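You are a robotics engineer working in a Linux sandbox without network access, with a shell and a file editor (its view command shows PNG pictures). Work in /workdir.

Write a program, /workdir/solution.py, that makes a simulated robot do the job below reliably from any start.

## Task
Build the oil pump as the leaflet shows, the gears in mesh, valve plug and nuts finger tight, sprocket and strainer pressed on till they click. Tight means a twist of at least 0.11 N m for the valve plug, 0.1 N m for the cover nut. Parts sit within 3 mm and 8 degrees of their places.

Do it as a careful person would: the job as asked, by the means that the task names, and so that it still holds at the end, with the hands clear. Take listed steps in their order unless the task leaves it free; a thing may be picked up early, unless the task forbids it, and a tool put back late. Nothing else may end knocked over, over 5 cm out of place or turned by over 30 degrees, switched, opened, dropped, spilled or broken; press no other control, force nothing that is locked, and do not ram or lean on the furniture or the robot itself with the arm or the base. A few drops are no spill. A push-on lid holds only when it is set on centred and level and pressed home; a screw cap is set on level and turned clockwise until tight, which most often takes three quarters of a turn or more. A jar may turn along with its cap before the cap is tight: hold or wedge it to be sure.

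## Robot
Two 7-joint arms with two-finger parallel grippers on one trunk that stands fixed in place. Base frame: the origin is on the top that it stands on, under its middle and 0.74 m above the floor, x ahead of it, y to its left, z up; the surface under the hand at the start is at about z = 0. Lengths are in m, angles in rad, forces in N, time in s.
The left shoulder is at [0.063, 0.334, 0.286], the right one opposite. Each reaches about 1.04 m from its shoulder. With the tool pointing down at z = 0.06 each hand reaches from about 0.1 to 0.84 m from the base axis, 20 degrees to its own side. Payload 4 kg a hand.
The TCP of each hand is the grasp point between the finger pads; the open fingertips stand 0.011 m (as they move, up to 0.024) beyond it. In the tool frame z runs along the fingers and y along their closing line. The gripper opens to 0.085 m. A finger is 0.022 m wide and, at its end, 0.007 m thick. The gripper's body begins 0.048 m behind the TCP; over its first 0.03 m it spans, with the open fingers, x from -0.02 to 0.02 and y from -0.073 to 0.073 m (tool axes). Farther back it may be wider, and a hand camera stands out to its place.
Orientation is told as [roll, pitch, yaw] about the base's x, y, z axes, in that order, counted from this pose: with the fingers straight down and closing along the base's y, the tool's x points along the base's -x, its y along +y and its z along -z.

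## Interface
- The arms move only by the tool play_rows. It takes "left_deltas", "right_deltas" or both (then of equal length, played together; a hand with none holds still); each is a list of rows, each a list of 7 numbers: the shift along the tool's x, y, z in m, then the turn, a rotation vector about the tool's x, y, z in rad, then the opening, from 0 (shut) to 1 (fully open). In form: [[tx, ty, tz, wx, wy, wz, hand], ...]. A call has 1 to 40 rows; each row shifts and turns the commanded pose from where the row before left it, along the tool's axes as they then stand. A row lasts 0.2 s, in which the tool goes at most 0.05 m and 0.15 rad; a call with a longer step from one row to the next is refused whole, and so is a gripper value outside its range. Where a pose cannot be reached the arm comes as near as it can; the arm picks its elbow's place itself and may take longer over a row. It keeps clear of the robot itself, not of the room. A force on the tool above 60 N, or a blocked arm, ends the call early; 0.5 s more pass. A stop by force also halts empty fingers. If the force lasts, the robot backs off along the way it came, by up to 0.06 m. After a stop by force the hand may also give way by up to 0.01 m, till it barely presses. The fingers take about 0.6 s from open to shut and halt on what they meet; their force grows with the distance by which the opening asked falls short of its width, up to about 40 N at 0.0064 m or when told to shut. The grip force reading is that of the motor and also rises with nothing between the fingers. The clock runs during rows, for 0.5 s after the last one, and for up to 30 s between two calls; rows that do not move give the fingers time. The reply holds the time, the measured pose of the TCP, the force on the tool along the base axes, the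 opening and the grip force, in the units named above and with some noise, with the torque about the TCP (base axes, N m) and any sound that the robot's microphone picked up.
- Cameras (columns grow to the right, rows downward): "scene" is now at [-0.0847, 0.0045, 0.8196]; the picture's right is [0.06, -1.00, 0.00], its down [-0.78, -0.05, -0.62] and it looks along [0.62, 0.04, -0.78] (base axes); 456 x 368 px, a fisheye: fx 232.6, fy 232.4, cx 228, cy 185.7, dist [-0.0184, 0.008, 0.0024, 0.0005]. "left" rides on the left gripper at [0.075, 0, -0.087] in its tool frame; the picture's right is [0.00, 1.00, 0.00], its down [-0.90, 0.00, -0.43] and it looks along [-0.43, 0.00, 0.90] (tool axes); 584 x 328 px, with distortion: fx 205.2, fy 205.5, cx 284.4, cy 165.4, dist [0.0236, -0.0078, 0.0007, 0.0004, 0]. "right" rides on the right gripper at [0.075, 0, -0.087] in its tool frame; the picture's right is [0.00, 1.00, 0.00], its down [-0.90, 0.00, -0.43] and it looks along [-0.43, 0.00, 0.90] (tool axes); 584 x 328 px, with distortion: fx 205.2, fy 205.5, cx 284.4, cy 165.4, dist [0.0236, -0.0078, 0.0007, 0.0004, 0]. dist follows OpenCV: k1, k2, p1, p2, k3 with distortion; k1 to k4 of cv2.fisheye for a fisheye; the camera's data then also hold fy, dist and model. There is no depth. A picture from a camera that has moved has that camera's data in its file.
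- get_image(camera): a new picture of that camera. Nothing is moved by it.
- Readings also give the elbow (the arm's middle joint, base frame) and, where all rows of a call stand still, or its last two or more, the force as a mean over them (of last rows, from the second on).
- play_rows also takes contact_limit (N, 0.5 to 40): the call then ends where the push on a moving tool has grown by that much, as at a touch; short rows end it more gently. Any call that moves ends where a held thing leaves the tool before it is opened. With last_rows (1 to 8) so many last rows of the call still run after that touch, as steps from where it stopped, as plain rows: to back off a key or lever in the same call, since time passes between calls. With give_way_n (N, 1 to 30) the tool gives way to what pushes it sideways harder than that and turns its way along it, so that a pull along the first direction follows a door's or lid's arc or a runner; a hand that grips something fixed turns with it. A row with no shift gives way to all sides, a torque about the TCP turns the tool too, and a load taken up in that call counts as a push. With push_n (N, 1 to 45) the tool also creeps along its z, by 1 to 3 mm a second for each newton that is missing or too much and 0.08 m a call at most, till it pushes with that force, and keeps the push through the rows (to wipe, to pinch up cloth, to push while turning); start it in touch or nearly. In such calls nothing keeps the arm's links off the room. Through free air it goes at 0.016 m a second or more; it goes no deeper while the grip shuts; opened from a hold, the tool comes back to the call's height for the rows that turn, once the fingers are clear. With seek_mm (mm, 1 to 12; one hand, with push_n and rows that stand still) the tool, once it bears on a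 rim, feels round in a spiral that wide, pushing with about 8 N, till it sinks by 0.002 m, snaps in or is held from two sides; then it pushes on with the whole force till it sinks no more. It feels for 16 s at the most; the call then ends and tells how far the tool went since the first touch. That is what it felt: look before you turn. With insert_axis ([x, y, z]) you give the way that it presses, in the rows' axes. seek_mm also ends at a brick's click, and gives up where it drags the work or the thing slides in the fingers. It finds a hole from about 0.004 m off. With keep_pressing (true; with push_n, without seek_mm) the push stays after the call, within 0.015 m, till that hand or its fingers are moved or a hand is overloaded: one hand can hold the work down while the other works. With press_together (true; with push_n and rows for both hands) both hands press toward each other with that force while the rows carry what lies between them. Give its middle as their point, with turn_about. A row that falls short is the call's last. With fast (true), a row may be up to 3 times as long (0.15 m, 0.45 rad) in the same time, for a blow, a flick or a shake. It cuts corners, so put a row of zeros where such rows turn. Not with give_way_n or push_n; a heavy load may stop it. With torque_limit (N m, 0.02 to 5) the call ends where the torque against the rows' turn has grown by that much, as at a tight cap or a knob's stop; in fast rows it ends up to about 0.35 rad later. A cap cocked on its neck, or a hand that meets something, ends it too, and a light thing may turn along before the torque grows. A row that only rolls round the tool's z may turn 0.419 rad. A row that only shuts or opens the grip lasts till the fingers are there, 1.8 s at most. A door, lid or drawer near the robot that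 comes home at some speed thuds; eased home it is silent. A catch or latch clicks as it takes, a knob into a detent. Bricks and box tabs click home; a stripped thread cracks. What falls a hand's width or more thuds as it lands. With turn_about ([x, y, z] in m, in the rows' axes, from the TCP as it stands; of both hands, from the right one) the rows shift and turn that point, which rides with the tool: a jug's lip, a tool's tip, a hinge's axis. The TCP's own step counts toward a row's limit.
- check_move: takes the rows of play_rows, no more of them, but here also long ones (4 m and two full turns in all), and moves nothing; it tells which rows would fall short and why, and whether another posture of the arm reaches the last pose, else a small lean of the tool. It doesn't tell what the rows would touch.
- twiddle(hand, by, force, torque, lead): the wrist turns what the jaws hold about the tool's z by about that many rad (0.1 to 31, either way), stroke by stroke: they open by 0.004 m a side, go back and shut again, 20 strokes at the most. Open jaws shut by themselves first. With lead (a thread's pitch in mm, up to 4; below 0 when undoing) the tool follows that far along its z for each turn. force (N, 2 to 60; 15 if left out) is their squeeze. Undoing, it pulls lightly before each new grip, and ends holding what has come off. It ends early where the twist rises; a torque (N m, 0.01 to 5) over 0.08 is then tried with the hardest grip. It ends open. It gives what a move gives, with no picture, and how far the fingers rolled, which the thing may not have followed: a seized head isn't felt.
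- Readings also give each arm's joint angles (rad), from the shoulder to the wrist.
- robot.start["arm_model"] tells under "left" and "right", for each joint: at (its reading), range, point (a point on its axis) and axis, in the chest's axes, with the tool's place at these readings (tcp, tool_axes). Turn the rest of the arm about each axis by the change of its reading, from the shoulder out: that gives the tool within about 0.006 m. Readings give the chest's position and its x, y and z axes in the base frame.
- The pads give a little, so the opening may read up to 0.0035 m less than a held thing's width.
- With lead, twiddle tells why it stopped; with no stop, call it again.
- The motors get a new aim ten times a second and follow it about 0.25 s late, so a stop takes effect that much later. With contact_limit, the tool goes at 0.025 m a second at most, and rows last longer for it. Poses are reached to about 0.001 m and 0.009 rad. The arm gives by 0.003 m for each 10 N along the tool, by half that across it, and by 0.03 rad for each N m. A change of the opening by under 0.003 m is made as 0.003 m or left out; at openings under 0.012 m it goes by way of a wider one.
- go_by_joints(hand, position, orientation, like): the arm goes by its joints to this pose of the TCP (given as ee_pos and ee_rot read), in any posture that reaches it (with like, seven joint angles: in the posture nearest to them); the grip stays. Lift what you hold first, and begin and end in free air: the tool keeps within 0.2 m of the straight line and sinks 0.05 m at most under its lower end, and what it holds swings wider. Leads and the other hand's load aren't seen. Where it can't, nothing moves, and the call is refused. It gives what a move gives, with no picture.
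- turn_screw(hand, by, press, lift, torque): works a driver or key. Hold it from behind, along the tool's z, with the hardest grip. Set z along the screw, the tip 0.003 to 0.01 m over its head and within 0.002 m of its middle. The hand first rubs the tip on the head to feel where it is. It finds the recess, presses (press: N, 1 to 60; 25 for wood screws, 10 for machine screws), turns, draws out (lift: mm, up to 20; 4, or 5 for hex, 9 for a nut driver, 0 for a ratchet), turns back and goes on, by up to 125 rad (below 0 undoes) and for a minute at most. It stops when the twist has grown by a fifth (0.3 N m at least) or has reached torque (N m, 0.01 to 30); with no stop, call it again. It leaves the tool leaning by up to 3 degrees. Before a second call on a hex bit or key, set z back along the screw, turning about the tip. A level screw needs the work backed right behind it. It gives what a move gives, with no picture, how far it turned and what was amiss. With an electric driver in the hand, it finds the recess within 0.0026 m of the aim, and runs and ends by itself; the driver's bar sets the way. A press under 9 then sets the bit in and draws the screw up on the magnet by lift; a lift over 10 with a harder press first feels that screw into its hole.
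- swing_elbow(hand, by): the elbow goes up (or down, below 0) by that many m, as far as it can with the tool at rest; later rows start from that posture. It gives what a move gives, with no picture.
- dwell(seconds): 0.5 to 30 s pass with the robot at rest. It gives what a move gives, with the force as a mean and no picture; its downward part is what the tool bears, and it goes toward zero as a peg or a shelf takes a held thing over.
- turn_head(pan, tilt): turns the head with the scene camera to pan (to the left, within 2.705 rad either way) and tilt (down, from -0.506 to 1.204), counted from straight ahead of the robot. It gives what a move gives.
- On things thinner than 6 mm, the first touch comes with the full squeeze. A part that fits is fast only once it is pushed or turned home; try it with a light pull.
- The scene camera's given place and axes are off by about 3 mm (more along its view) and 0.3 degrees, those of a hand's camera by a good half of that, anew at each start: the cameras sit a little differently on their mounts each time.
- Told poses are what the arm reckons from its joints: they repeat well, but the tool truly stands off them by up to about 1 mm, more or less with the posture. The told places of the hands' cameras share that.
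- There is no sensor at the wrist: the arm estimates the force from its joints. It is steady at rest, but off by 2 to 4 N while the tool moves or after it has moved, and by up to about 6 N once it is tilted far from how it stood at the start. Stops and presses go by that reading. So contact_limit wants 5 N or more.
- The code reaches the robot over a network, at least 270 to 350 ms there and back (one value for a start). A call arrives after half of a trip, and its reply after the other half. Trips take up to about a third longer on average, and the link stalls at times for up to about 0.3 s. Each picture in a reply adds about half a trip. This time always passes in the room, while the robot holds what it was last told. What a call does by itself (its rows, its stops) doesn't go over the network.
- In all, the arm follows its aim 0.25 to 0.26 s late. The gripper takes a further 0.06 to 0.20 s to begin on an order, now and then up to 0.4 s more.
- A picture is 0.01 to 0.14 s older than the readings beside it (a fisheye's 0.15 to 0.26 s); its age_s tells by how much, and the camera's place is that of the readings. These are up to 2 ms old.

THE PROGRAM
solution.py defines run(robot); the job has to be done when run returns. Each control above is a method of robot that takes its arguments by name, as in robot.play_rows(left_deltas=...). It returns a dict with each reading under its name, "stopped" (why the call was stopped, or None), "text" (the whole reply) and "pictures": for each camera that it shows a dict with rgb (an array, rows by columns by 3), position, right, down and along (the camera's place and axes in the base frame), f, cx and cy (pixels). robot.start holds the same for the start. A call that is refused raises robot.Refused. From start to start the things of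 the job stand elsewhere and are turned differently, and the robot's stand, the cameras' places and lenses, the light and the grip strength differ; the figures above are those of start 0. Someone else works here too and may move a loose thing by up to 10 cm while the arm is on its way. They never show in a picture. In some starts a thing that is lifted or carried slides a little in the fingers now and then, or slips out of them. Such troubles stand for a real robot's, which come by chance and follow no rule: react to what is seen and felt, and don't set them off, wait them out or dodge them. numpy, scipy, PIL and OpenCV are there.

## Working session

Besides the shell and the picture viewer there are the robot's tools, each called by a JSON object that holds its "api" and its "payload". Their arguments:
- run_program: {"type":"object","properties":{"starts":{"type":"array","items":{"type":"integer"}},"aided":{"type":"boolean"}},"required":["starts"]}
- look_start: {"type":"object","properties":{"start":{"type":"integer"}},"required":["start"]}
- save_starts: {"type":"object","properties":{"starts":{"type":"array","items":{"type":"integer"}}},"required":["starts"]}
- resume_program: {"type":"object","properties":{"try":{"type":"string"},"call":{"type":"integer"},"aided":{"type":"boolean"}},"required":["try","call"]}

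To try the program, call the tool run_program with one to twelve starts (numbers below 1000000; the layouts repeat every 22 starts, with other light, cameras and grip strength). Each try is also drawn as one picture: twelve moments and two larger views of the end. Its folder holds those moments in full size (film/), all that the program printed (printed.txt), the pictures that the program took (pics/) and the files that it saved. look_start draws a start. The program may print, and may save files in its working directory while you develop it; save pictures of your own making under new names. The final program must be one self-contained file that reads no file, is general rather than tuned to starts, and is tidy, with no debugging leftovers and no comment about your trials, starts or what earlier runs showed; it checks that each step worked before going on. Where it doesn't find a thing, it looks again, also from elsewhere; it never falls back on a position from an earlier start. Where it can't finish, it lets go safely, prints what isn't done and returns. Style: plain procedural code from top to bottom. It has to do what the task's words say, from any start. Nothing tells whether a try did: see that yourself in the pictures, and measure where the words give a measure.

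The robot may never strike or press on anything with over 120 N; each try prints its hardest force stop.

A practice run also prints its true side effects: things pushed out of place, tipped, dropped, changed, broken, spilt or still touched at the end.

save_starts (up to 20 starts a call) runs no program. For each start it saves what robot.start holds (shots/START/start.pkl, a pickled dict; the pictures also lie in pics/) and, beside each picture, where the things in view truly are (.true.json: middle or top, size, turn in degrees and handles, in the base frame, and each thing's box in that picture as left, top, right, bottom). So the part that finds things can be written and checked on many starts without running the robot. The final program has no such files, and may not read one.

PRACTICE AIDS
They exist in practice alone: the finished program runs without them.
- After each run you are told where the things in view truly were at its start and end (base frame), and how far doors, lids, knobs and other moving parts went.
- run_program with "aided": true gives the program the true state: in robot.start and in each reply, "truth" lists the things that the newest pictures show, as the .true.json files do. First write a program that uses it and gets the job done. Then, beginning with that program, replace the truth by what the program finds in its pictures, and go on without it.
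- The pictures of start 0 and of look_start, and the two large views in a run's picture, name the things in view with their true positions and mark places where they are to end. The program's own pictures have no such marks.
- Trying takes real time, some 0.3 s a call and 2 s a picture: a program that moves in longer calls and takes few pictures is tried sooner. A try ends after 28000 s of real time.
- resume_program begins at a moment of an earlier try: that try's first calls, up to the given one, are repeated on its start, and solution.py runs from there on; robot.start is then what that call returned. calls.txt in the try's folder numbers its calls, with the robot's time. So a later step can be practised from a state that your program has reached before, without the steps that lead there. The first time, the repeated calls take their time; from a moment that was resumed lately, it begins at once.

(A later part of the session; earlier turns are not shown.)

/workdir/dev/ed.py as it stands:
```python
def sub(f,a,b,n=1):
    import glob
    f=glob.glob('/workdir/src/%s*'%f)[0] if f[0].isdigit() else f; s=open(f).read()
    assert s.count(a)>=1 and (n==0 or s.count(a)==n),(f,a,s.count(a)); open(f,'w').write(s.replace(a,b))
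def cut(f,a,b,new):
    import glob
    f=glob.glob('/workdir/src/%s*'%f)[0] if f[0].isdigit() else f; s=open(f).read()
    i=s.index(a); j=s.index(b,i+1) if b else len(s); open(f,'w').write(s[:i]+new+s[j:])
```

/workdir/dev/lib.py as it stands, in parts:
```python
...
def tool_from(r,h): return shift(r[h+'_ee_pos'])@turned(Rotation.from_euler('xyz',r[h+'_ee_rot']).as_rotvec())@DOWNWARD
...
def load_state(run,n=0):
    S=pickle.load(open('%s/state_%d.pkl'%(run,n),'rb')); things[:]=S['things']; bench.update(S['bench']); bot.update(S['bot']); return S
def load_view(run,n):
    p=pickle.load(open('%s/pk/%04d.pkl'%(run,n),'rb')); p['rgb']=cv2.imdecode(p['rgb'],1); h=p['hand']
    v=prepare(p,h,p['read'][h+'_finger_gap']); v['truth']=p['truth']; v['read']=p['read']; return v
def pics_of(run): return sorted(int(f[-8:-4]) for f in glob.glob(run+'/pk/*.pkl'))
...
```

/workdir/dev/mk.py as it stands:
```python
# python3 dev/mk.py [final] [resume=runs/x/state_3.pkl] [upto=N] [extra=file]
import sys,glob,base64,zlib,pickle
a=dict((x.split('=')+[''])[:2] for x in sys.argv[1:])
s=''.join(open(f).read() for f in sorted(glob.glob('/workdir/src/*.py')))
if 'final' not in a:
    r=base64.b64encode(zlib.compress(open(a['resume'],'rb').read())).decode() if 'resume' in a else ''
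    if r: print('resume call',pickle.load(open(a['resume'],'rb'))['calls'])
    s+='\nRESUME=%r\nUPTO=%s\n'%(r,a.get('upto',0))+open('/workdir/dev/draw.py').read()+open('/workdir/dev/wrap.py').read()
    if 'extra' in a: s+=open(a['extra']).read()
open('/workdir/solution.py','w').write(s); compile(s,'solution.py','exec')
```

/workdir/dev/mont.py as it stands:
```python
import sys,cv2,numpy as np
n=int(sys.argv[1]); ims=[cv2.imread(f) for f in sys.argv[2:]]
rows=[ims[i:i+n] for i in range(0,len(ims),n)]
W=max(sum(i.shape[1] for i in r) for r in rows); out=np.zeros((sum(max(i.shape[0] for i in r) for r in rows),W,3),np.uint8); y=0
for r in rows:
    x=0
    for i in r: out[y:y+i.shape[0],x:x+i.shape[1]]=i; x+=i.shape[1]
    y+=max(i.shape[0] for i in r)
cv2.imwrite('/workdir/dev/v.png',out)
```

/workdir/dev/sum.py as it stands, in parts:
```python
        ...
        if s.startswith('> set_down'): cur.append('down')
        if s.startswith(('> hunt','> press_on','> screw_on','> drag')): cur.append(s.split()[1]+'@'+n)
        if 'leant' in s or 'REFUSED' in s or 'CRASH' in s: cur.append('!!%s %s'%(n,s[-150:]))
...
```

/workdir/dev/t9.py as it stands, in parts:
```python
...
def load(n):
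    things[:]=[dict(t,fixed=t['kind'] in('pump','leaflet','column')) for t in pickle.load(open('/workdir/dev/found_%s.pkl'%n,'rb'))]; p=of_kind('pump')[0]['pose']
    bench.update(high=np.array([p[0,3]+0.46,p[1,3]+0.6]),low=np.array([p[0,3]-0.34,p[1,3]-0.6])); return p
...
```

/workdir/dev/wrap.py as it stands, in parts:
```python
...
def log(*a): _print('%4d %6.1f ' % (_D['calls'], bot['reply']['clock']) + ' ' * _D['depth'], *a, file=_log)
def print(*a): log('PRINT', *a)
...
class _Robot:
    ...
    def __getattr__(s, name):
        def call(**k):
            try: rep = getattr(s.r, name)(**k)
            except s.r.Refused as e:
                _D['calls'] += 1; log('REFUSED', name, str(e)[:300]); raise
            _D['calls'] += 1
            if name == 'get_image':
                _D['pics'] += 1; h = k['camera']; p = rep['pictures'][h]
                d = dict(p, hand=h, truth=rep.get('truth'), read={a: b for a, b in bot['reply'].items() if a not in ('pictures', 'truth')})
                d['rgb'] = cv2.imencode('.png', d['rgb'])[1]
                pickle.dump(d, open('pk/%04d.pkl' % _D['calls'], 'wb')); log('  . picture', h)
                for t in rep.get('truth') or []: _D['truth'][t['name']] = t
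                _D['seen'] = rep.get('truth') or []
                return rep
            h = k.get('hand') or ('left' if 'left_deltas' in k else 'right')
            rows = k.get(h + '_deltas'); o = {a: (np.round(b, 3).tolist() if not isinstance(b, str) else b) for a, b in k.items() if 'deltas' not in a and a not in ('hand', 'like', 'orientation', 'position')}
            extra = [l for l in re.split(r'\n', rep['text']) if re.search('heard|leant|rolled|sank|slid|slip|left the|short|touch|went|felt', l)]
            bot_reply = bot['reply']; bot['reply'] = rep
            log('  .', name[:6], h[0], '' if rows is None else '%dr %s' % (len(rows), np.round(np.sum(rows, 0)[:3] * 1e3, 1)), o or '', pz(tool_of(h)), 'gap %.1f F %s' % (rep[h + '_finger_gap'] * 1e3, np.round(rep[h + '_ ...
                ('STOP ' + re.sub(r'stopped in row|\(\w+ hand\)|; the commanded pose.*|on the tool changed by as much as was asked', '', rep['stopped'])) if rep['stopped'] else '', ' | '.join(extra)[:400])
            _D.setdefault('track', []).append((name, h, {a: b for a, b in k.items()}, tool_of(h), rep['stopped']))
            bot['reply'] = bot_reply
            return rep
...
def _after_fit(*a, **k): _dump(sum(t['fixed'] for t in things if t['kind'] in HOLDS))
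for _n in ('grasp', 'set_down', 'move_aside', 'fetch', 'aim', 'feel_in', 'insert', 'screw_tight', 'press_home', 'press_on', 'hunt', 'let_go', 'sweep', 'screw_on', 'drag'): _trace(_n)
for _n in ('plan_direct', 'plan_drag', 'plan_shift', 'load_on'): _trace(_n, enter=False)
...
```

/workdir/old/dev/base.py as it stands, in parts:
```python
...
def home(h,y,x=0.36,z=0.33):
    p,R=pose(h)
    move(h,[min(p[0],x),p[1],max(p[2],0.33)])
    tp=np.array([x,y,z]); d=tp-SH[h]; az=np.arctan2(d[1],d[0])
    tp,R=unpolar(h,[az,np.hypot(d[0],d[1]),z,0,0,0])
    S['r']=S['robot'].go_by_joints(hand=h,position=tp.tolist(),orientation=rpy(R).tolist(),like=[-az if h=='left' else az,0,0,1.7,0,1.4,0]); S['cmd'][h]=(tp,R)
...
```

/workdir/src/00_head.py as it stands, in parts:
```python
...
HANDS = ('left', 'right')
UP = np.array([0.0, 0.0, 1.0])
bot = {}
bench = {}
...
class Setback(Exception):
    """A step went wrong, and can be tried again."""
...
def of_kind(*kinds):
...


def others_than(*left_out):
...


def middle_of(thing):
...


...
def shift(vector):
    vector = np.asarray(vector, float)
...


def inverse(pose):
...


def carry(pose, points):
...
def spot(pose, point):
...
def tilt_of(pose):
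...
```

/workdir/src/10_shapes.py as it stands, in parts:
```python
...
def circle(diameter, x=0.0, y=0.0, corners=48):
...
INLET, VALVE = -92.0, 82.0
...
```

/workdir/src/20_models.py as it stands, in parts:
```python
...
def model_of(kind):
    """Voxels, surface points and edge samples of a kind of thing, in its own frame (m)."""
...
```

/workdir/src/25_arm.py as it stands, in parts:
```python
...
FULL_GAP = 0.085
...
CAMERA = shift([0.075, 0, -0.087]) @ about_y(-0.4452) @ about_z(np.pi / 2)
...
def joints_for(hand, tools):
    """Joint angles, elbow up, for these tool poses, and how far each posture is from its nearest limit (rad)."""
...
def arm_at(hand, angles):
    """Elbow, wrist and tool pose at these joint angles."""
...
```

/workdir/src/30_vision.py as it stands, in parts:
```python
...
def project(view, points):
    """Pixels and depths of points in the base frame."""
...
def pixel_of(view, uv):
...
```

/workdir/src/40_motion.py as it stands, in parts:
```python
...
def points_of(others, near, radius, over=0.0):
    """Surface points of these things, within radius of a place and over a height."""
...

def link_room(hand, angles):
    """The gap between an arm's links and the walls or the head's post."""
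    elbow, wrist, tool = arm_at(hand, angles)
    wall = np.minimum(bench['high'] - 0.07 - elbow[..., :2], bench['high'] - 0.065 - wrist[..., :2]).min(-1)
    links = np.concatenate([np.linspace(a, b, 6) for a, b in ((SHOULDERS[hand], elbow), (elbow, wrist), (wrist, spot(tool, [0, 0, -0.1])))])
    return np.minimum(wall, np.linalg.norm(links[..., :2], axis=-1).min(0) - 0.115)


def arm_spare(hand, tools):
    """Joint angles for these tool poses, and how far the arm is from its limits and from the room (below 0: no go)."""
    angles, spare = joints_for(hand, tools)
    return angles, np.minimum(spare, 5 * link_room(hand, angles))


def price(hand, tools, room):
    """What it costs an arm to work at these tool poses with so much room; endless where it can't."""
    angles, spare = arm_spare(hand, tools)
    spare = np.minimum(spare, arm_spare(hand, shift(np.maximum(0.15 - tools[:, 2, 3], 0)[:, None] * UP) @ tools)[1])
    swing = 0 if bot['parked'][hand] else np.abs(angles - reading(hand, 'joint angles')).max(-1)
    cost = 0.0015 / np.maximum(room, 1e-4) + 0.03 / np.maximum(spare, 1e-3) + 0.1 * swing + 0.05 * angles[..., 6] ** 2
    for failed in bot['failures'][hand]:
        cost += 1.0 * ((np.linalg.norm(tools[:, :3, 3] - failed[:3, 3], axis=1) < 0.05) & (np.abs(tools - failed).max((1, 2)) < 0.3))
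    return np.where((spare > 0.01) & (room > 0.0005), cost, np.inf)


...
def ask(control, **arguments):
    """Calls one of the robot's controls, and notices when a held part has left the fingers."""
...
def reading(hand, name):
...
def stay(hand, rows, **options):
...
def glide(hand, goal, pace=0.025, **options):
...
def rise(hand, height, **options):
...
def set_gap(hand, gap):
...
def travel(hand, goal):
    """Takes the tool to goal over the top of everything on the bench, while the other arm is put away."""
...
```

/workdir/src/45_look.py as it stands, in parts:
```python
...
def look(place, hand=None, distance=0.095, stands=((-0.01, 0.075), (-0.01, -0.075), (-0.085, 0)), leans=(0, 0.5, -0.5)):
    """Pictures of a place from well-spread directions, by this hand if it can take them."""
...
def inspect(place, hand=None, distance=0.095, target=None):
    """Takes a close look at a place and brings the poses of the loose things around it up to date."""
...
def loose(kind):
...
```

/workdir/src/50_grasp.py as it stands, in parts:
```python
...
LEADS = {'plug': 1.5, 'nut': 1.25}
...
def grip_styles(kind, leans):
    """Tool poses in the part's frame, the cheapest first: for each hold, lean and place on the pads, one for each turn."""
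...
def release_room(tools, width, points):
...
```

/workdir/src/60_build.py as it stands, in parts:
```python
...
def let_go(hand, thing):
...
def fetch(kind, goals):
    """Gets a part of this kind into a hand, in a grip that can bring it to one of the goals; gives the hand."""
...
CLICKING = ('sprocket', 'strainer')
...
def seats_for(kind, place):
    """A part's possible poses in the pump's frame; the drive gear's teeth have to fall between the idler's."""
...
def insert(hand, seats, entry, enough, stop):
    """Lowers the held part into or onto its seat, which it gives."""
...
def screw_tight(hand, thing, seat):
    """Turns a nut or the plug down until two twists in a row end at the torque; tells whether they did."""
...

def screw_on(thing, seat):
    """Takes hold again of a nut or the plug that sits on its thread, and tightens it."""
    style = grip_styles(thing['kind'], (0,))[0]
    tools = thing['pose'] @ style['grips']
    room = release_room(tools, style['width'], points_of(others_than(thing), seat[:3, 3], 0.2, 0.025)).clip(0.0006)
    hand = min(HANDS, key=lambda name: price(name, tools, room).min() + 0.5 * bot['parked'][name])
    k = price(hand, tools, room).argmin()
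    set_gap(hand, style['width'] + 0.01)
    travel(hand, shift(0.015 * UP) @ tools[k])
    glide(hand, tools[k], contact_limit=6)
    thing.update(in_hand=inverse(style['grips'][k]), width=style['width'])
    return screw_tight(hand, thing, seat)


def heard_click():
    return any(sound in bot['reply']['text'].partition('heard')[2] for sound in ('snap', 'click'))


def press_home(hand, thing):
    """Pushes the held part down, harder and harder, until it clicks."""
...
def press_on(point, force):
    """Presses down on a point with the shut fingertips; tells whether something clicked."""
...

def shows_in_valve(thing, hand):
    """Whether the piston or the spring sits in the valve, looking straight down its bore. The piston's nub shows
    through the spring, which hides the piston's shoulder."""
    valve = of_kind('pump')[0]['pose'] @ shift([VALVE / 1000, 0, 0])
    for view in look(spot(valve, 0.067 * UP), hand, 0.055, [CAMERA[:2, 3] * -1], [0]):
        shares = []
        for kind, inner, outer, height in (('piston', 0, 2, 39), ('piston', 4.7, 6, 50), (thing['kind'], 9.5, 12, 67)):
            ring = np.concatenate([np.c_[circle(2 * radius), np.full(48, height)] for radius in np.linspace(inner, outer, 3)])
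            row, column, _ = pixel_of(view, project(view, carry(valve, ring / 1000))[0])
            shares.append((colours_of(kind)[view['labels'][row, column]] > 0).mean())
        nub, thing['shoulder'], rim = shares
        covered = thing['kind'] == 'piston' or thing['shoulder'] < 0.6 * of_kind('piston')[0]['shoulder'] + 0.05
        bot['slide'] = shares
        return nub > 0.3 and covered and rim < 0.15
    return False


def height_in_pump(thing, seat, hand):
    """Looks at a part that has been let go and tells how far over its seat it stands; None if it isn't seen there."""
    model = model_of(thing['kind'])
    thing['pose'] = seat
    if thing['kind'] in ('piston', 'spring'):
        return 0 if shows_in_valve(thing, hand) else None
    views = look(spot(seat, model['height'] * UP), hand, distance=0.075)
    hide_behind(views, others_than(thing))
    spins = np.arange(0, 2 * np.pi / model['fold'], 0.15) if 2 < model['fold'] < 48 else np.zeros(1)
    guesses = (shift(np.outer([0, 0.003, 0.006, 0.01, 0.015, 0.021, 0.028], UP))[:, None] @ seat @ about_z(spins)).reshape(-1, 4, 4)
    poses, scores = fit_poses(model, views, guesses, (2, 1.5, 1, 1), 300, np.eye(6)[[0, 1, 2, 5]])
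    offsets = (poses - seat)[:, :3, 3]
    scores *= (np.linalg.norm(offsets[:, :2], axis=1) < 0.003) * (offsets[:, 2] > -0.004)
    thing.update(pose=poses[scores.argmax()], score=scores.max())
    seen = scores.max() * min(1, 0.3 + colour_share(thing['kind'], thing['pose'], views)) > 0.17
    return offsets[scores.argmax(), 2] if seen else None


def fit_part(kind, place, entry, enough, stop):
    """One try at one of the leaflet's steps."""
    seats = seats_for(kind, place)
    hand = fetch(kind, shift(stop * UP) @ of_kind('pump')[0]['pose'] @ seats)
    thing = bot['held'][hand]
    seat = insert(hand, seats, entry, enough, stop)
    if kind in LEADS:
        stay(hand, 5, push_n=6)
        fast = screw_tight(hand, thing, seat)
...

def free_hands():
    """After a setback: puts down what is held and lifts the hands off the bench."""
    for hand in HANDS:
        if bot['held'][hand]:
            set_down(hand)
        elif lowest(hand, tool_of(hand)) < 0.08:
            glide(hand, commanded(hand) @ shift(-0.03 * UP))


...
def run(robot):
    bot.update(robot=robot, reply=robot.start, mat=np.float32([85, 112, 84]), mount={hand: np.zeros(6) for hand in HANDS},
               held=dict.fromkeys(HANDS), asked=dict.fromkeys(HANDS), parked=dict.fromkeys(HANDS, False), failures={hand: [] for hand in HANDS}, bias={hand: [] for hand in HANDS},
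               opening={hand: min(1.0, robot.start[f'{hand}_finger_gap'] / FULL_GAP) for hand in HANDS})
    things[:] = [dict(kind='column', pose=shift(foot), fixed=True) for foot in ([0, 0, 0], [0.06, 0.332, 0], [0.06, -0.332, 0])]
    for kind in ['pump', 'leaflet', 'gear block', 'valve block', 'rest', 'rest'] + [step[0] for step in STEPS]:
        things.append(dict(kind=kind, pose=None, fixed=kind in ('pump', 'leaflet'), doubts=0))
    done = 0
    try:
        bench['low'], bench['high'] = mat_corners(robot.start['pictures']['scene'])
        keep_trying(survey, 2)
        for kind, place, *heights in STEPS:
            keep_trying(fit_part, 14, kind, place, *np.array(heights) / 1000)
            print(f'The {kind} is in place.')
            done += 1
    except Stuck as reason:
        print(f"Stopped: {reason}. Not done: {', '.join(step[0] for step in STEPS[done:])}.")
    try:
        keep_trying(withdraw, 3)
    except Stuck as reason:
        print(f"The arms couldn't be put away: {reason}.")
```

```bash
cd /workdir; awk '$1>=160 && $1<=222' runs/023_start7/log.txt | cut -c1-200 | grep -E "near|grasp |in_hand|aim|insert|valve|missing|contact_limit.: 7|PRINT"; python3 dev/mont.py 3 runs/023_start7/ov/0{19,20,21}*{grip,home}_piston.jpg runs/023_start7/ov/0217_inspect.jpg 2>/dev/null || ls runs/023_start7/ov | sed -n 12,30p; awk '$1>=711 && $1<=721' runs/023_start9/log.txt | cut -c1-260 | grep -v picture;  grep mount runs/023_start9/log.txt | grep -o "{'low.*"
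```

```text
 160  365.8       . play_r r 2r [ 0.  0. 30.] {'contact_limit': 7} (102.5 133.1 74.5 t168.3 y-192.9) gap 26.0 F [-1.1  1.   0.9]  
 162  367.6         in_hand (11.7 -0.0 73.4 t168.3 y-180.0) -> (11.7 -0.0 73.5 t168.3 y-179.9) shown (11.8 -0.0 73.5 t168.3 y-179.8)  true-est [-0.7 -0.2  0.3] tilt 0/0
 163  369.8    < grasp = None [0.4s]
 163  369.8   > insert right <9> 0.0240 0.0070 0.0005
 163  369.8    > aim right <9> 0.0240 0.0005
 167  378.3         in_hand (11.7 -0.0 73.5 t168.3 y-179.9) -> (11.7 -0.0 73.5 t168.3 y-179.9) shown (11.8 -0.0 73.5 t168.3 y-179.8)  true-est [ 0.3 -0.7  0.4] tilt 0/0
 167  378.3    < aim = (237.1 -96.8 17.0 t0.0 y24.3) [0.2s]
 169  382.2      . play_r r 2r [ 6.2 -0.  29.9] {'contact_limit': 7} (240.0 -95.5 91.5 t168.3 y-155.6) gap 12.0 F [ 1.1  1.4 -1.1]  
 169  382.2   < insert = (237.1 -96.8 17.0 t0.0 y24.3) [0.2s]
 178  394.0  PRINT The drive gear is in place.
 187  407.8        near rest(328.1 -327.3 0.0 t0.0 y90.0) s0.64  true-est [ 0.9  0.3 -0.2] tilt 0/0
 187  407.8        near piston(353.0 -400.7 -1.0 t0.0 y-38.4) s0.77  true-est [1.  0.7 0.5] tilt 0/0
 187  407.8        missing ['rest']
 187  407.8    > grasp piston(353.0 -400.7 -1.0 t0.0 y-38.4) s0.77 plan[right c1.32 w13.8 gap27.8 (3.5 2.6 36.4 t168.5 y-143.3)] <3>
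 194  423.0       . play_r r 2r [-0.  0. 30.] {'contact_limit': 7} (356.5 -401.0 35.3 t168.4 y-181.7) gap 28.3 F [-0.4  1.   0. ]  
 196  424.6         in_hand (3.4 0.0 36.8 t168.4 y-143.8) -> (3.3 0.0 36.7 t168.4 y-143.8) shown (3.1 0.1 36.5 t168.4 y-143.8)  true-est [1.3 0.5 0.4] tilt 0/0
 197  426.9    < grasp = None [0.4s]
 197  426.9   > insert right <24> 0.0520 0.0480 0.0430
 197  426.9    > aim right <24> 0.0520 0.0430
 201  432.5         in_hand (3.3 0.0 36.7 t168.4 y-143.8) -> (3.3 0.0 36.7 t168.4 y-143.8) shown (3.1 0.1 36.5 t168.4 y-143.8)  true-est [0.9 0.1 1.3] tilt 0/0
 201  432.5    < aim = (236.8 -194.5 15.0 t0.0 y-15.0) [0.2s]
 203  435.9      . play_r r 1r [ 3.2  0.  15.7] {'contact_limit': 7} (240.4 -193.0 94.2 t168.3 y-158.3) gap 13.7 F [-0.2  0.2  2.2]  
 203  435.9   < insert = (236.8 -194.5 15.0 t0.0 y-15.0) [0.2s]
 208  445.7    < shows_in_valve piston(236.8 -194.5 15.0 t0.0 y-15.0) s0.77 right = False [0.1s]
 208  445.7        valve [0.02 0.17 0.  ]
 217  466.2       near pump(236.5 -112.5 0.0 t0.0 y-90.0) s0.40 
 217  466.2       near spindle(236.7 -128.1 16.1 t0.0 y77.5) s0.54  true-est [0.3 1.1 0.5] tilt 0/0
 217  466.2       near idler gear(236.3 -127.8 28.7 t0.0 y75.7) s0.51  true-est [ 0.6 -0.7 -0.7] tilt 0/0
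 217  466.2       near piston(237.0 -194.1 15.6 t0.0 y18.4) s0.29  true-est [-0.   0.1 -2.1] tilt 0/0
 217  466.2       near spring(245.1 -220.5 10.2 t0.0 y-25.2) s0.57  true-est [ 0.9  0.5 -0.2] tilt 0/0
 217  466.2       near cover(316.5 -202.6 8.0 t12.5 y-103.4) s0.57  true-est [1.2 0.6 1.5] tilt 12/13
 217  466.2       missing ['rest']
 217  466.2  PRINT Trying again: the piston didn't stay in its place.
0162_grip_drive_gear.jpg
0167_grip_drive_gear.jpg
0178_home_drive_gear.jpg
0187_inspect.jpg
0196_grip_piston.jpg
0201_grip_piston.jpg
0208_home_piston.jpg
0217_inspect.jpg
0227_inspect.jpg
0235_inspect.jpg
0244_grip_spring.jpg
0247_grip_spring.jpg
0260_inspect.jpg
0267_inspect.jpg
0275_inspect.jpg
0284_grip_cover.jpg
0287_grip_cover.jpg
0304_inspect.jpg
0312_inspect.jpg
 711 2056.4     < look [0.4164 0.219  0.0168] None 0.0950 = <3> [0.4s]
 711 2056.4    < inspect = <3> [0.9s]
 711 2056.4        near strainer(418.0 190.6 7.9 t71.9 y-7.4) s0.64  true-est [-0.7 -0.1 -0.9] tilt 71/72
 711 2056.4        missing []
 711 2056.4    < load_on strainer(418.0 190.6 7.9 t71.9 y-7.4) s0.64 = None [0.0s]
 711 2056.4    < plan_direct strainer(418.0 190.6 7.9 t71.9 y-7.4) s0.64 <24> = None [0.0s]
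 711 2056.4    > move_aside strainer(418.0 190.6 7.9 t71.9 y-7.4) s0.64 <3>
 711 2056.4     < load_on strainer(418.0 190.6 7.9 t71.9 y-7.4) s0.64 = None [0.0s]
 711 2056.4     < plan_shift strainer(418.0 190.6 7.9 t71.9 y-7.4) s0.64 = plan[left c2.96 w47.8 gap61.8 (0.0 -12.4 60.5 t122.7 y-89.9)] [0.9s]
 711 2056.4     > grasp strainer(418.0 190.6 7.9 t71.9 y-7.4) s0.64 plan[left c2.96 w47.8 gap61.8 (0.0 -12.4 60.5 t122.7 y-89.9)] <3>
 712 2060.1        . play_r l 2r [0. 0. 0.]  (475.7 178.1 771.1 t128.0 y-200.2) gap 61.9 F [ 0.8 -1.1 -0.9]  
 713 2061.2        . play_r r 1r [  0.    0.  -24.3]  (476.3 172.2 136.1 t180.0 y-120.1) gap 84.8 F [ 1.7 -1.3 -0.4]  
 714 2065.3        . go_by_ r   (502.9 -329.5 770.9 t127.9 y-180.0) gap 84.8 F [-0.1 -1.6 -0.8]  
 715 2070.5        . go_by_ l   (405.6 255.4 128.5 t162.9 y-90.5) gap 61.9 F [2.2 0.4 0. ]  
 716 2073.3        . play_r l 2r [11.6 -7.9 45.5] {'contact_limit': 10} (406.2 255.2 81.1 t162.9 y-90.6) gap 61.9 F [ 1.2 -0.1  0.4]  
 718 2075.1        . play_r l 1r [-0.1 -0.4 15.1]  (408.2 251.7 66.5 t163.0 y-90.2) gap 61.9 F [ 0.3 -1.   0.1]  
 719 2078.2        . play_r l 2r [ 0. -0. 30.] {'contact_limit': 7} (416.3 231.0 43.8 t162.7 y-90.5) gap 61.9 F [ 0.5  0.9 -0.7] STOP  2 : the arm was blocked (upper arm on something outside) the left upper arm leant on something, up to 58 N
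 719 2078.2  PRINT Trying again: the fingers met something beside the strainer.
 720 2079.5    . play_r l 2r [ -0.   0. -30.]  (410.3 237.9 72.7 t162.6 y-90.5) gap 61.9 F [-0.3 -0.4 -0.8]  
 720 2079.5  > fit_part strainer (-92.0000, 0, 28.5000) 0.0125 0.0070 0.0000
 720 2079.5   > fetch strainer <24>
 720 2079.5    < plan_direct strainer(417.9 190.8 7.5 t71.7 y-7.3) s0.64 <24> = None [0.0s]
 720 2079.5    > inspect [0.4165 0.2182 0.0166] None
 721 2081.0        . play_r l 3r [-13.5  10.3 -54.4]  (410.3 238.8 129.6 t162.7 y-90.7) gap 61.9 F [ 0.1  0.4 -0.6]  
{'low': array([-0.045, -0.75 ]), 'high': array([0.745, 0.435])}
```

```bash
cd /workdir; cat > /tmp/t.py <<'E'
exec(open('/workdir/dev/lib.py').read())
load_state('runs/023_start9',13)
for n in (717,):
    v=load_view('runs/023_start9',n); r=v['read']; print(r['left_elbow'],r['left_joint angles']); T=tool_from(r,'left'); q=joints_for('left',T)[0]; print(q, arm_at('left',q)[:2], link_room('left',q), arm_at('left',r['left_joint angles'])[:2])
E
python3 /tmp/t.py; grep -h "719\b" runs/023_start9/calls.txt | cut -c1-200; python3 dev/mont.py 2 runs/023_start7/ov/0208_home_piston.jpg runs/023_start7/ov/0201_grip_piston.jpg runs/023_start7/ov/0217_inspect.jpg; ls runs/023_start9/film
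```

```text
[0.2381, 0.3509, 0.6669] [-0.089, 0.44, -0.098, 2.309, -0.745, 0.314, -0.834]
[-0.009   0.4369  0.      2.3107 -0.8362  0.3461 -0.7448] (array([0.2381, 0.3316, 0.6673]), array([0.3587, 0.3327, 0.377 ])) 0.033392455081920513 (array([0.2385, 0.3459, 0.6667]), array([0.3594, 0.3339, 0.3767]))
616 1719.8 s play_rows
719 2078.2 s play_rows
00_0s.png
01_54s.png
02_93s.png
03_184s.png
04_286s.png
05_445s.png
06_619s.png
07_923s.png
08_1167s.png
09_1513s.png
10_1787s.png
11_2216s.png
```

View /workdir/dev/v.png

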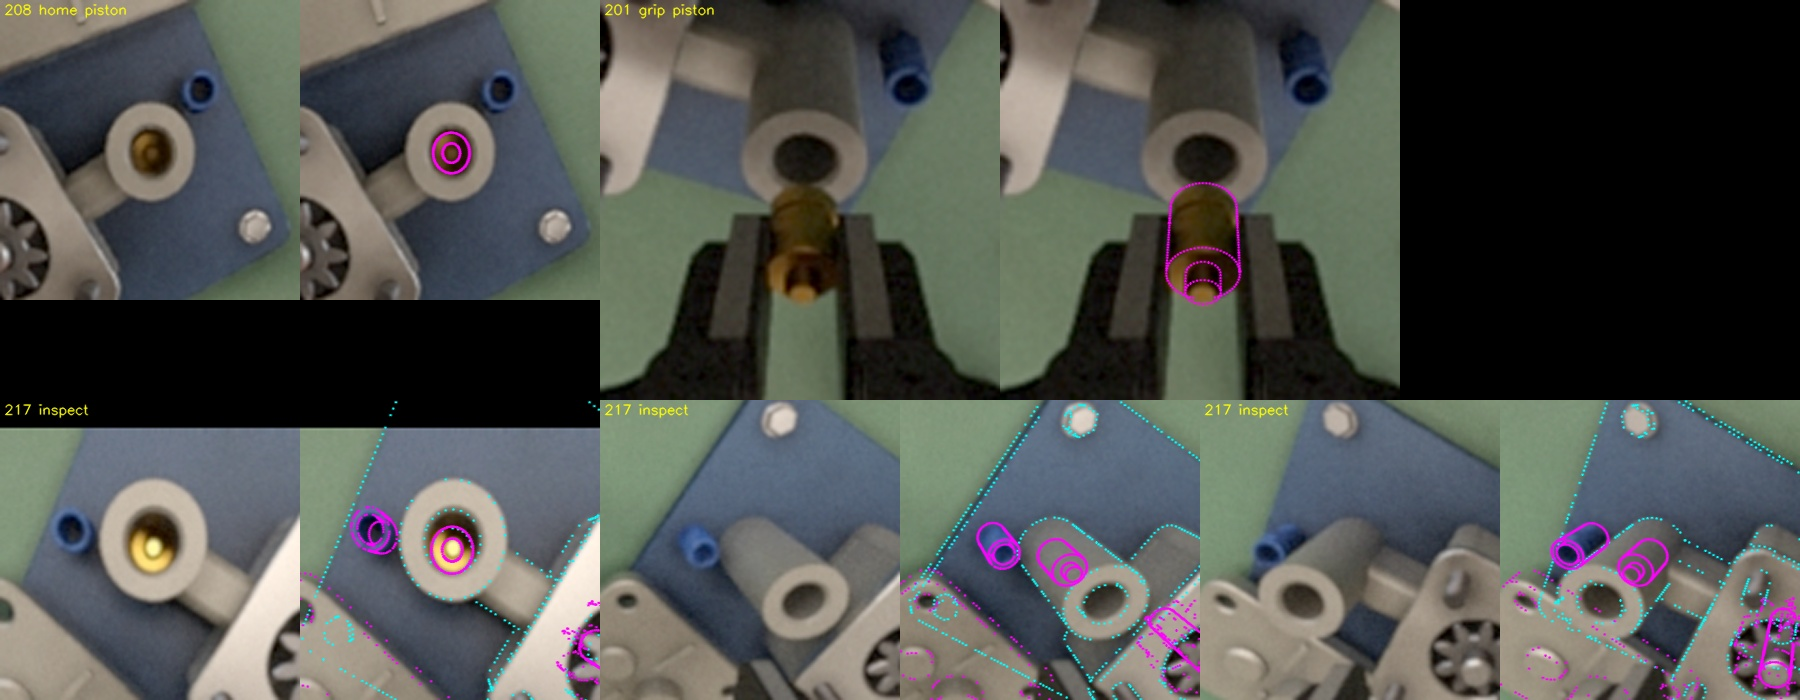

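```bash
cd /workdir; cat > dev/t10.py <<'E'
exec(open('/workdir/dev/lib.py').read())
import re
for run in sorted(glob.glob('/workdir/runs/02[1-9]_*')):
    L=open(run+'/log.txt').read(); out=[]
    for m in re.finditer(r'(\d+) +\S+ +< shows_in_valve (\w+)',L):
        load_state(run,0); n=int(m[1]); pump=of_kind('pump')[0]
        v=load_view(run,[p for p in pics_of(run) if p<=n][-1]); valve=pump['pose']@shift([VALVE/1000,0,0]); W=[]
        for inner, outer, height in ((0, 2, 39), (4.7, 6, 50), (9.5, 12, 67)):
            ring = np.concatenate([np.c_[circle(2 * radius), np.full(48, height)] for radius in np.linspace(inner, outer, 3)])
            row, column, _ = pixel_of(v, project(v, carry(valve, ring / 1000))[0])
            c=v['rgb'][row,column]+12.; W.append(np.log(c[:,0]/c[:,2]))
        r=np.median(W[2]); out.append('%s nub %.2f ring %.2f rim %.2f'%(m[2][0],W[0].mean()-r,W[1].mean()-r,(abs(W[2]-r)>0.25).mean()))
    print(run[-11:],' | '.join(out))
E
python3 dev/t10.py; cat > /tmp/t.py <<'E'
exec(open('/workdir/dev/lib.py').read())
R=[]
for run in sorted(glob.glob('/workdir/runs/0[12][91-3]_*')):
    if not glob.glob(run+'/state_0.pkl'): continue
    load_state(run,0); wall=of_kind('pump')[0]['pose'][1,3]+0.6
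    for n in pics_of(run):
        p=pickle.load(open('%s/pk/%04d.pkl'%(run,n),'rb')); r=p['read']
        if p['hand']!='left' or 'left_elbow' not in r: continue
        q=joints_for('left',tool_from(r,'left'))[0]; e,w,_=arm_at('left',q)
        R.append((wall-r['left_elbow'][1],wall-e[1],wall-w[1],wall-bench['high'][1],r['left_joint angles'][2],q[5],n,run[-9:]))
R.sort()
for r in R[:12]: print(np.round(r[:6],3),r[6:])
D=np.array([r[1]-r[0] for r in R]); print(len(D),np.percentile(D,[1,10,50,90,99,100]))
E
python3 /tmp/t.py
```

```text
/021_start1 p nub 1.00 ring 0.78 rim 0.00 | s nub 0.98 ring -0.65 rim 0.00
021_start15 p nub 0.94 ring 0.86 rim 0.00 | s nub 1.02 ring -0.18 rim 0.00
/021_start2 p nub 0.96 ring 0.80 rim 0.00 | s nub -0.97 ring -0.97 rim 0.20
/021_start6 p nub 0.99 ring 0.81 rim 0.00 | s nub 0.98 ring -0.51 rim 0.00
022_start14 p nub 1.04 ring 0.75 rim 0.00 | s nub 1.17 ring -0.48 rim 0.00
022_start15 p nub 0.89 ring 0.90 rim 0.00 | s nub 0.93 ring -0.24 rim 0.00
/022_start2 p nub 0.27 ring 0.74 rim 0.00 | s nub 0.62 ring -0.38 rim 0.00
/022_start6 p nub 1.06 ring 0.83 rim 0.00 | s nub 1.04 ring -0.55 rim 0.00
/022_start8 p nub 1.01 ring 0.70 rim 0.00 | s nub 1.02 ring -0.25 rim 0.00
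/023_start0 p nub 1.02 ring 0.79 rim 0.00 | s nub 0.97 ring -0.48 rim 0.00
023_start10 p nub 1.19 ring 0.75 rim 0.00 | s nub 0.86 ring -0.44 rim 0.00
023_start11 p nub 0.88 ring 0.81 rim 0.00 | s nub 0.98 ring -0.80 rim 0.00
023_start12 p nub 0.44 ring 0.72 rim 0.00 | s nub 0.97 ring -0.38 rim 0.00
/023_start7 p nub 0.85 ring 0.69 rim 0.00
/023_start9 p nub 1.13 ring 0.93 rim 0.00 | s nub 1.05 ring -0.63 rim 0.00
[ 0.087  0.106  0.105  0.003 -0.098  0.346] (717, '23_start9')
[0.103 0.106 0.104 0.003 0.019 0.774] (734, '23_start9')
[ 0.103  0.114  0.118  0.003 -0.028  0.638] (738, '23_start9')
[0.104 0.109 0.148 0.002 0.066 0.825] (7, '23_start0')
[ 0.105  0.109  0.144 -0.003  0.117  0.826] (7, '22_start6')
[ 0.105  0.109  0.143 -0.002  0.101  0.829] (7, '19_start4')
[0.105 0.109 0.145 0.003 0.079 0.828] (7, '23_start9')
[ 0.105  0.11   0.143 -0.002  0.091  0.826] (7, '19_start3')
[ 0.105  0.11   0.146 -0.002  0.061  0.831] (121, '19_start5')
[0.105 0.11  0.153 0.013 0.059 0.831] (7, '3_start10')
[ 0.105  0.11   0.146 -0.002  0.089  0.83 ] (7, '19_start5')
[0.105 0.11  0.146 0.003 0.112 0.827] (7, '22_start8')
1753 [-0.0142  0.0008  0.0041  0.0129  0.0284  0.0714]
```

```bash
cd /workdir; cat >> /tmp/t.py <<'E'
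A=np.array([r[:6] for r in R])
for a,b in ((0,.2),(.2,.4),(.4,.6),(.6,.9),(.9,1.3),(1.3,2.1)):
    m=(abs(A[:,5])>=a)&(abs(A[:,5])<b); 
    if m.any(): print(a,b,m.sum(),np.percentile(D[m],[50,90,99,100]), 'near wall:',np.sort(D[m&(A[:,1]<0.17)])[-3:])
E
python3 /tmp/t.py | tail -6
```

```text
0 0.2 3 [0.0287 0.0287 0.0287 0.0287] near wall: []
0.2 0.4 34 [0.005  0.0284 0.0284 0.0284] near wall: [0.0193]
0.4 0.6 102 [0.0034 0.0086 0.0108 0.0114] near wall: [-0.003   0.0053  0.0059]
0.6 0.9 675 [0.0047 0.011  0.0259 0.0714] near wall: [0.0115 0.0167 0.0175]
0.9 1.3 824 [0.0039 0.0163 0.0279 0.0329] near wall: [0.0016 0.006 ]
1.3 2.1 115 [0.0029 0.0051 0.0153 0.0158] near wall: [0.0039]
```

```bash
cd /workdir; cat > /tmp/e.py <<'E'
exec(open('/workdir/dev/ed.py').read())
cut('40','def arm_spare','def price','''def arm_spare(hand, tools):
    """Joint angles for these tool poses, and how far the arm is from its limits and from the room (below 0: no go).
    The straighter the wrist, the more the elbow strays during rows."""
    angles, spare = joints_for(hand, tools)
    stray = 0.016 / np.maximum(np.abs(angles[..., 5]), 0.1)
    return angles, np.minimum(spare, 5 * link_room(hand, angles, stray))


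''')
sub('40',"def link_room(hand, angles):","def link_room(hand, angles, stray=0.0):")
sub('40',"    wall = np.minimum(bench['high'] - 0.07 - elbow[..., :2], bench['high'] - 0.065 - wrist[..., :2]).min(-1)\n",
"    wall = np.minimum((bench['high'] - elbow[..., :2]).min(-1) - 0.07 - stray, (bench['high'] - wrist[..., :2]).min(-1) - 0.065)\n")
cut('60','def shows_in_valve','def height_in_pump','''def shows_in_valve(thing, hand):
    """Whether the piston or the spring sits in the valve, looking straight down its bore. Brass is warmer in colour
    than the valve's rim; the spring hides the piston's shoulder and leaves its nub in sight."""
    valve = of_kind('pump')[0]['pose'] @ shift([VALVE / 1000, 0, 0])
    for view in look(spot(valve, 0.067 * UP), hand, 0.055, [CAMERA[:2, 3] * -1], [0]):
        warmth = []
        for inner, outer, height in ((0, 2, 39), (4.7, 6, 50), (9.5, 12, 67)):
            ring = np.concatenate([np.c_[circle(2 * radius), np.full(48, height)] for radius in np.linspace(inner, outer, 3)])
            row, column, _ = pixel_of(view, project(view, carry(valve, ring / 1000))[0])
            warmth.append(np.log(view['rgb'][row, column] + 12.0) @ [1, 0, -1])
        nub, shoulder, rim = (values - np.median(warmth[2]) for values in warmth)
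        bot['slide'] = nub.mean(), shoulder.mean(), (np.abs(rim) > 0.25).mean()
        shows = shoulder.mean() > 0.3 if thing['kind'] == 'piston' else shoulder.mean() < 0.2 and nub.mean() > -0.1
        return shows and (np.abs(rim) > 0.25).mean() < 0.12
    return False


''')
cut('60','def screw_on','def heard_click','''def hold_by_flats(thing):
    """Sets a hand's open fingers around a nut or the plug that sits on its thread; gives the hand."""
    style = grip_styles(thing['kind'], (0,))[0]
    tools = thing['pose'] @ style['grips']
    room = release_room(tools, style['width'], points_of(others_than(thing), middle_of(thing), 0.2, 0.025)).clip(0.0006)
    hand = min(HANDS, key=lambda name: price(name, tools, room).min() + 0.5 * bot['parked'][name])
    k = price(hand, tools, room).argmin()
    set_gap(hand, style['width'] + 0.01)
    travel(hand, shift(0.015 * UP) @ tools[k])
    glide(hand, tools[k], contact_limit=6)
    thing.update(in_hand=inverse(style['grips'][k]), shown=inverse(style['grips'][k]), width=style['width'])
    return hand


def screw_off(hand, thing):
    """Undoes a nut or the plug that has jammed on its way down, and keeps it in the fingers if it comes off."""
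    bot['asked'][hand], thing['fast'] = None, False
    ask('twiddle', hand=hand, by=-31, force=40, lead=-LEADS[thing['kind']])
    if reading(hand, 'finger_gap') < thing['width'] + 0.003:
        bot['opening'][hand], bot['held'][hand] = 0.0, thing
        rise(hand, 0.015, contact_limit=10)
        raise Setback(f"the {thing['kind']} had jammed on its thread")
    bot['opening'][hand] = float(reading(hand, 'finger_gap')) / FULL_GAP
    let_go(hand, thing)


''')
cut('60','def fit_part','def free_hands','''def sits_on(thing, seat, reach):
    """Whether a part stands upright on a seat, or at most so far over it."""
    offset = None if thing['pose'] is None else inverse(seat) @ thing['pose']
    return offset is not None and np.linalg.norm(offset[:2, 3]) < 0.003 and -0.004 < offset[2, 3] < reach and tilt_of(offset) < 0.15


def see_home(thing, seat, hand, reach):
    """Checks that a part which has been let go is home and fast, and presses or turns it further if it isn't."""
    kind = thing['kind']
    for tries_left in (3, 2, 1, 0):
        height = height_in_pump(thing, seat, hand)
        if height is None:
            thing.update(pose=None, last=seat[:3, 3] * [1, 1, 0])
            inspect(seat[:3, 3])
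            if not sits_on(thing, seat, reach):
                raise Setback(f"the {kind} didn't stay in its place")
            height = thing['pose'][2, 3] - seat[2, 3]
        if height < 0.0025 and (thing['fast'] or kind not in (*LEADS, *CLICKING)):
            thing['fixed'] = True
            return
        if kind in LEADS and thing['fast'] and tries_left < 2:
            screw_off(hold_by_flats(thing), thing)
        elif kind in LEADS and tries_left:
            thing['fast'] = screw_tight(hold_by_flats(thing), thing, seat)
        elif tries_left:
            thing['fast'] |= press_on(spot(thing['pose'], model_of(kind)['height'] * UP), 56 if kind in CLICKING else 8)
    raise Setback(f"the {kind} isn't home")


def fit_part(kind, place, entry, enough, stop):
    """One try at one of the leaflet's steps. A part that an earlier try has left on its seat is only brought home."""
    seats = seats_for(kind, place)
    goals = of_kind('pump')[0]['pose'] @ seats
    for thing in loose(kind):
        seat = min(goals, key=lambda goal: np.abs(goal - thing['pose']).max())
        if sits_on(thing, seat, enough):
            return see_home(thing, seat, None, enough)
    hand = fetch(kind, shift(stop * UP) @ goals)
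    thing = bot['held'][hand]
    thing['fast'] = False
    seat = insert(hand, seats, entry, enough, stop)
    if kind in LEADS:
        stay(hand, 5, push_n=6)
        thing['fast'] = screw_tight(hand, thing, seat)
    elif kind in CLICKING:
        thing['fast'] = press_home(hand, thing)
    else:
        let_go(hand, thing)
    return see_home(thing, seat, hand, enough)


''')
sub('60',"fixed=kind in ('pump', 'leaflet'), doubts=0))","fixed=kind in ('pump', 'leaflet'), fast=False, doubts=0))")
sub('/workdir/dev/wrap.py',"'screw_on', 'drag')","'screw_off', 'hold_by_flats', 'drag')")
sub('/workdir/dev/sum.py',"'> screw_on',","'> screw_off','> hold_by',")
sub('/workdir/dev/wrap.py',"('STOP ' + re.sub","('E%.0f' % (1e3 * (bench['high'][1] - rep['left_elbow'][1])) if 'high' in bench and bench['high'][1] - rep['left_elbow'][1] < 0.095 else '') + ('STOP ' + re.sub")
sub('/workdir/dev/wrap.py',"rep['stopped'])) if rep['stopped'] else '', ' | '","rep['stopped']) if rep['stopped'] else ''), ' | '")
E
python3 /tmp/e.py; grep -n "'STOP" dev/wrap.py
cat > dev/x_undo.py <<'E'
_hip = height_in_pump
_fake = dict(nut=3, plug=3, sprocket=1, gasket=1, cover=1)
def height_in_pump(thing, seat, hand):
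    h = _hip(thing, seat, hand); k = thing['kind']
    if _fake.get(k):
        _fake[k] -= 1; log('FAKE height', k)
        return None if k == 'gasket' else 0.004
    return h
E
python3 dev/mk.py extra=dev/x_undo.py
```

```text
39:                ('E%.0f' % (1e3 * (bench['high'][1] - rep['left_elbow'][1])) if 'high' in bench and bench['high'][1] - rep['left_elbow'][1] < 0.095 else '') + ('STOP ' + re.sub(r'stopped in row|\(\w+ hand\)|; the commanded pose.*|on the tool changed by as much as was asked', '', rep['stopped']) if rep['stopped'] else ''), ' | '.join(extra)[:400])
```

```bash
cd /workdir; sed -i "s/    if _fake.get(k):/    if _fake.get(k) and abs(of_kind('pump')[0]['pose'][0, 3] - 0.237) < 0.005:/" dev/x_undo.py; python3 dev/mk.py extra=dev/x_undo.py; python3 -c "
import pickle
for n in range(22):
    T=pickle.load(open('dev/found_%d.pkl'%n,'rb')); print(n,[ (t['pose'][:2,3]*1e3).round() for t in T if t['kind']=='pump'][0],end='; ')"
```

```text
0 [ 287. -163.]; 1 [238. 188.]; 2 [186. 137.]; Traceback (most recent call last):
  File "<string>", line 4, in <module>
    T=pickle.load(open('dev/found_%d.pkl'%n,'rb')); print(n,[ (t['pose'][:2,3]*1e3).round() for t in T if t['kind']=='pump'][0],end='; ')
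                  ~~~~^^^^^^^^^^^^^^^^^^^^^^^^^^^
FileNotFoundError: [Errno 2] No such file or directory: 'dev/found_3.pkl'
```

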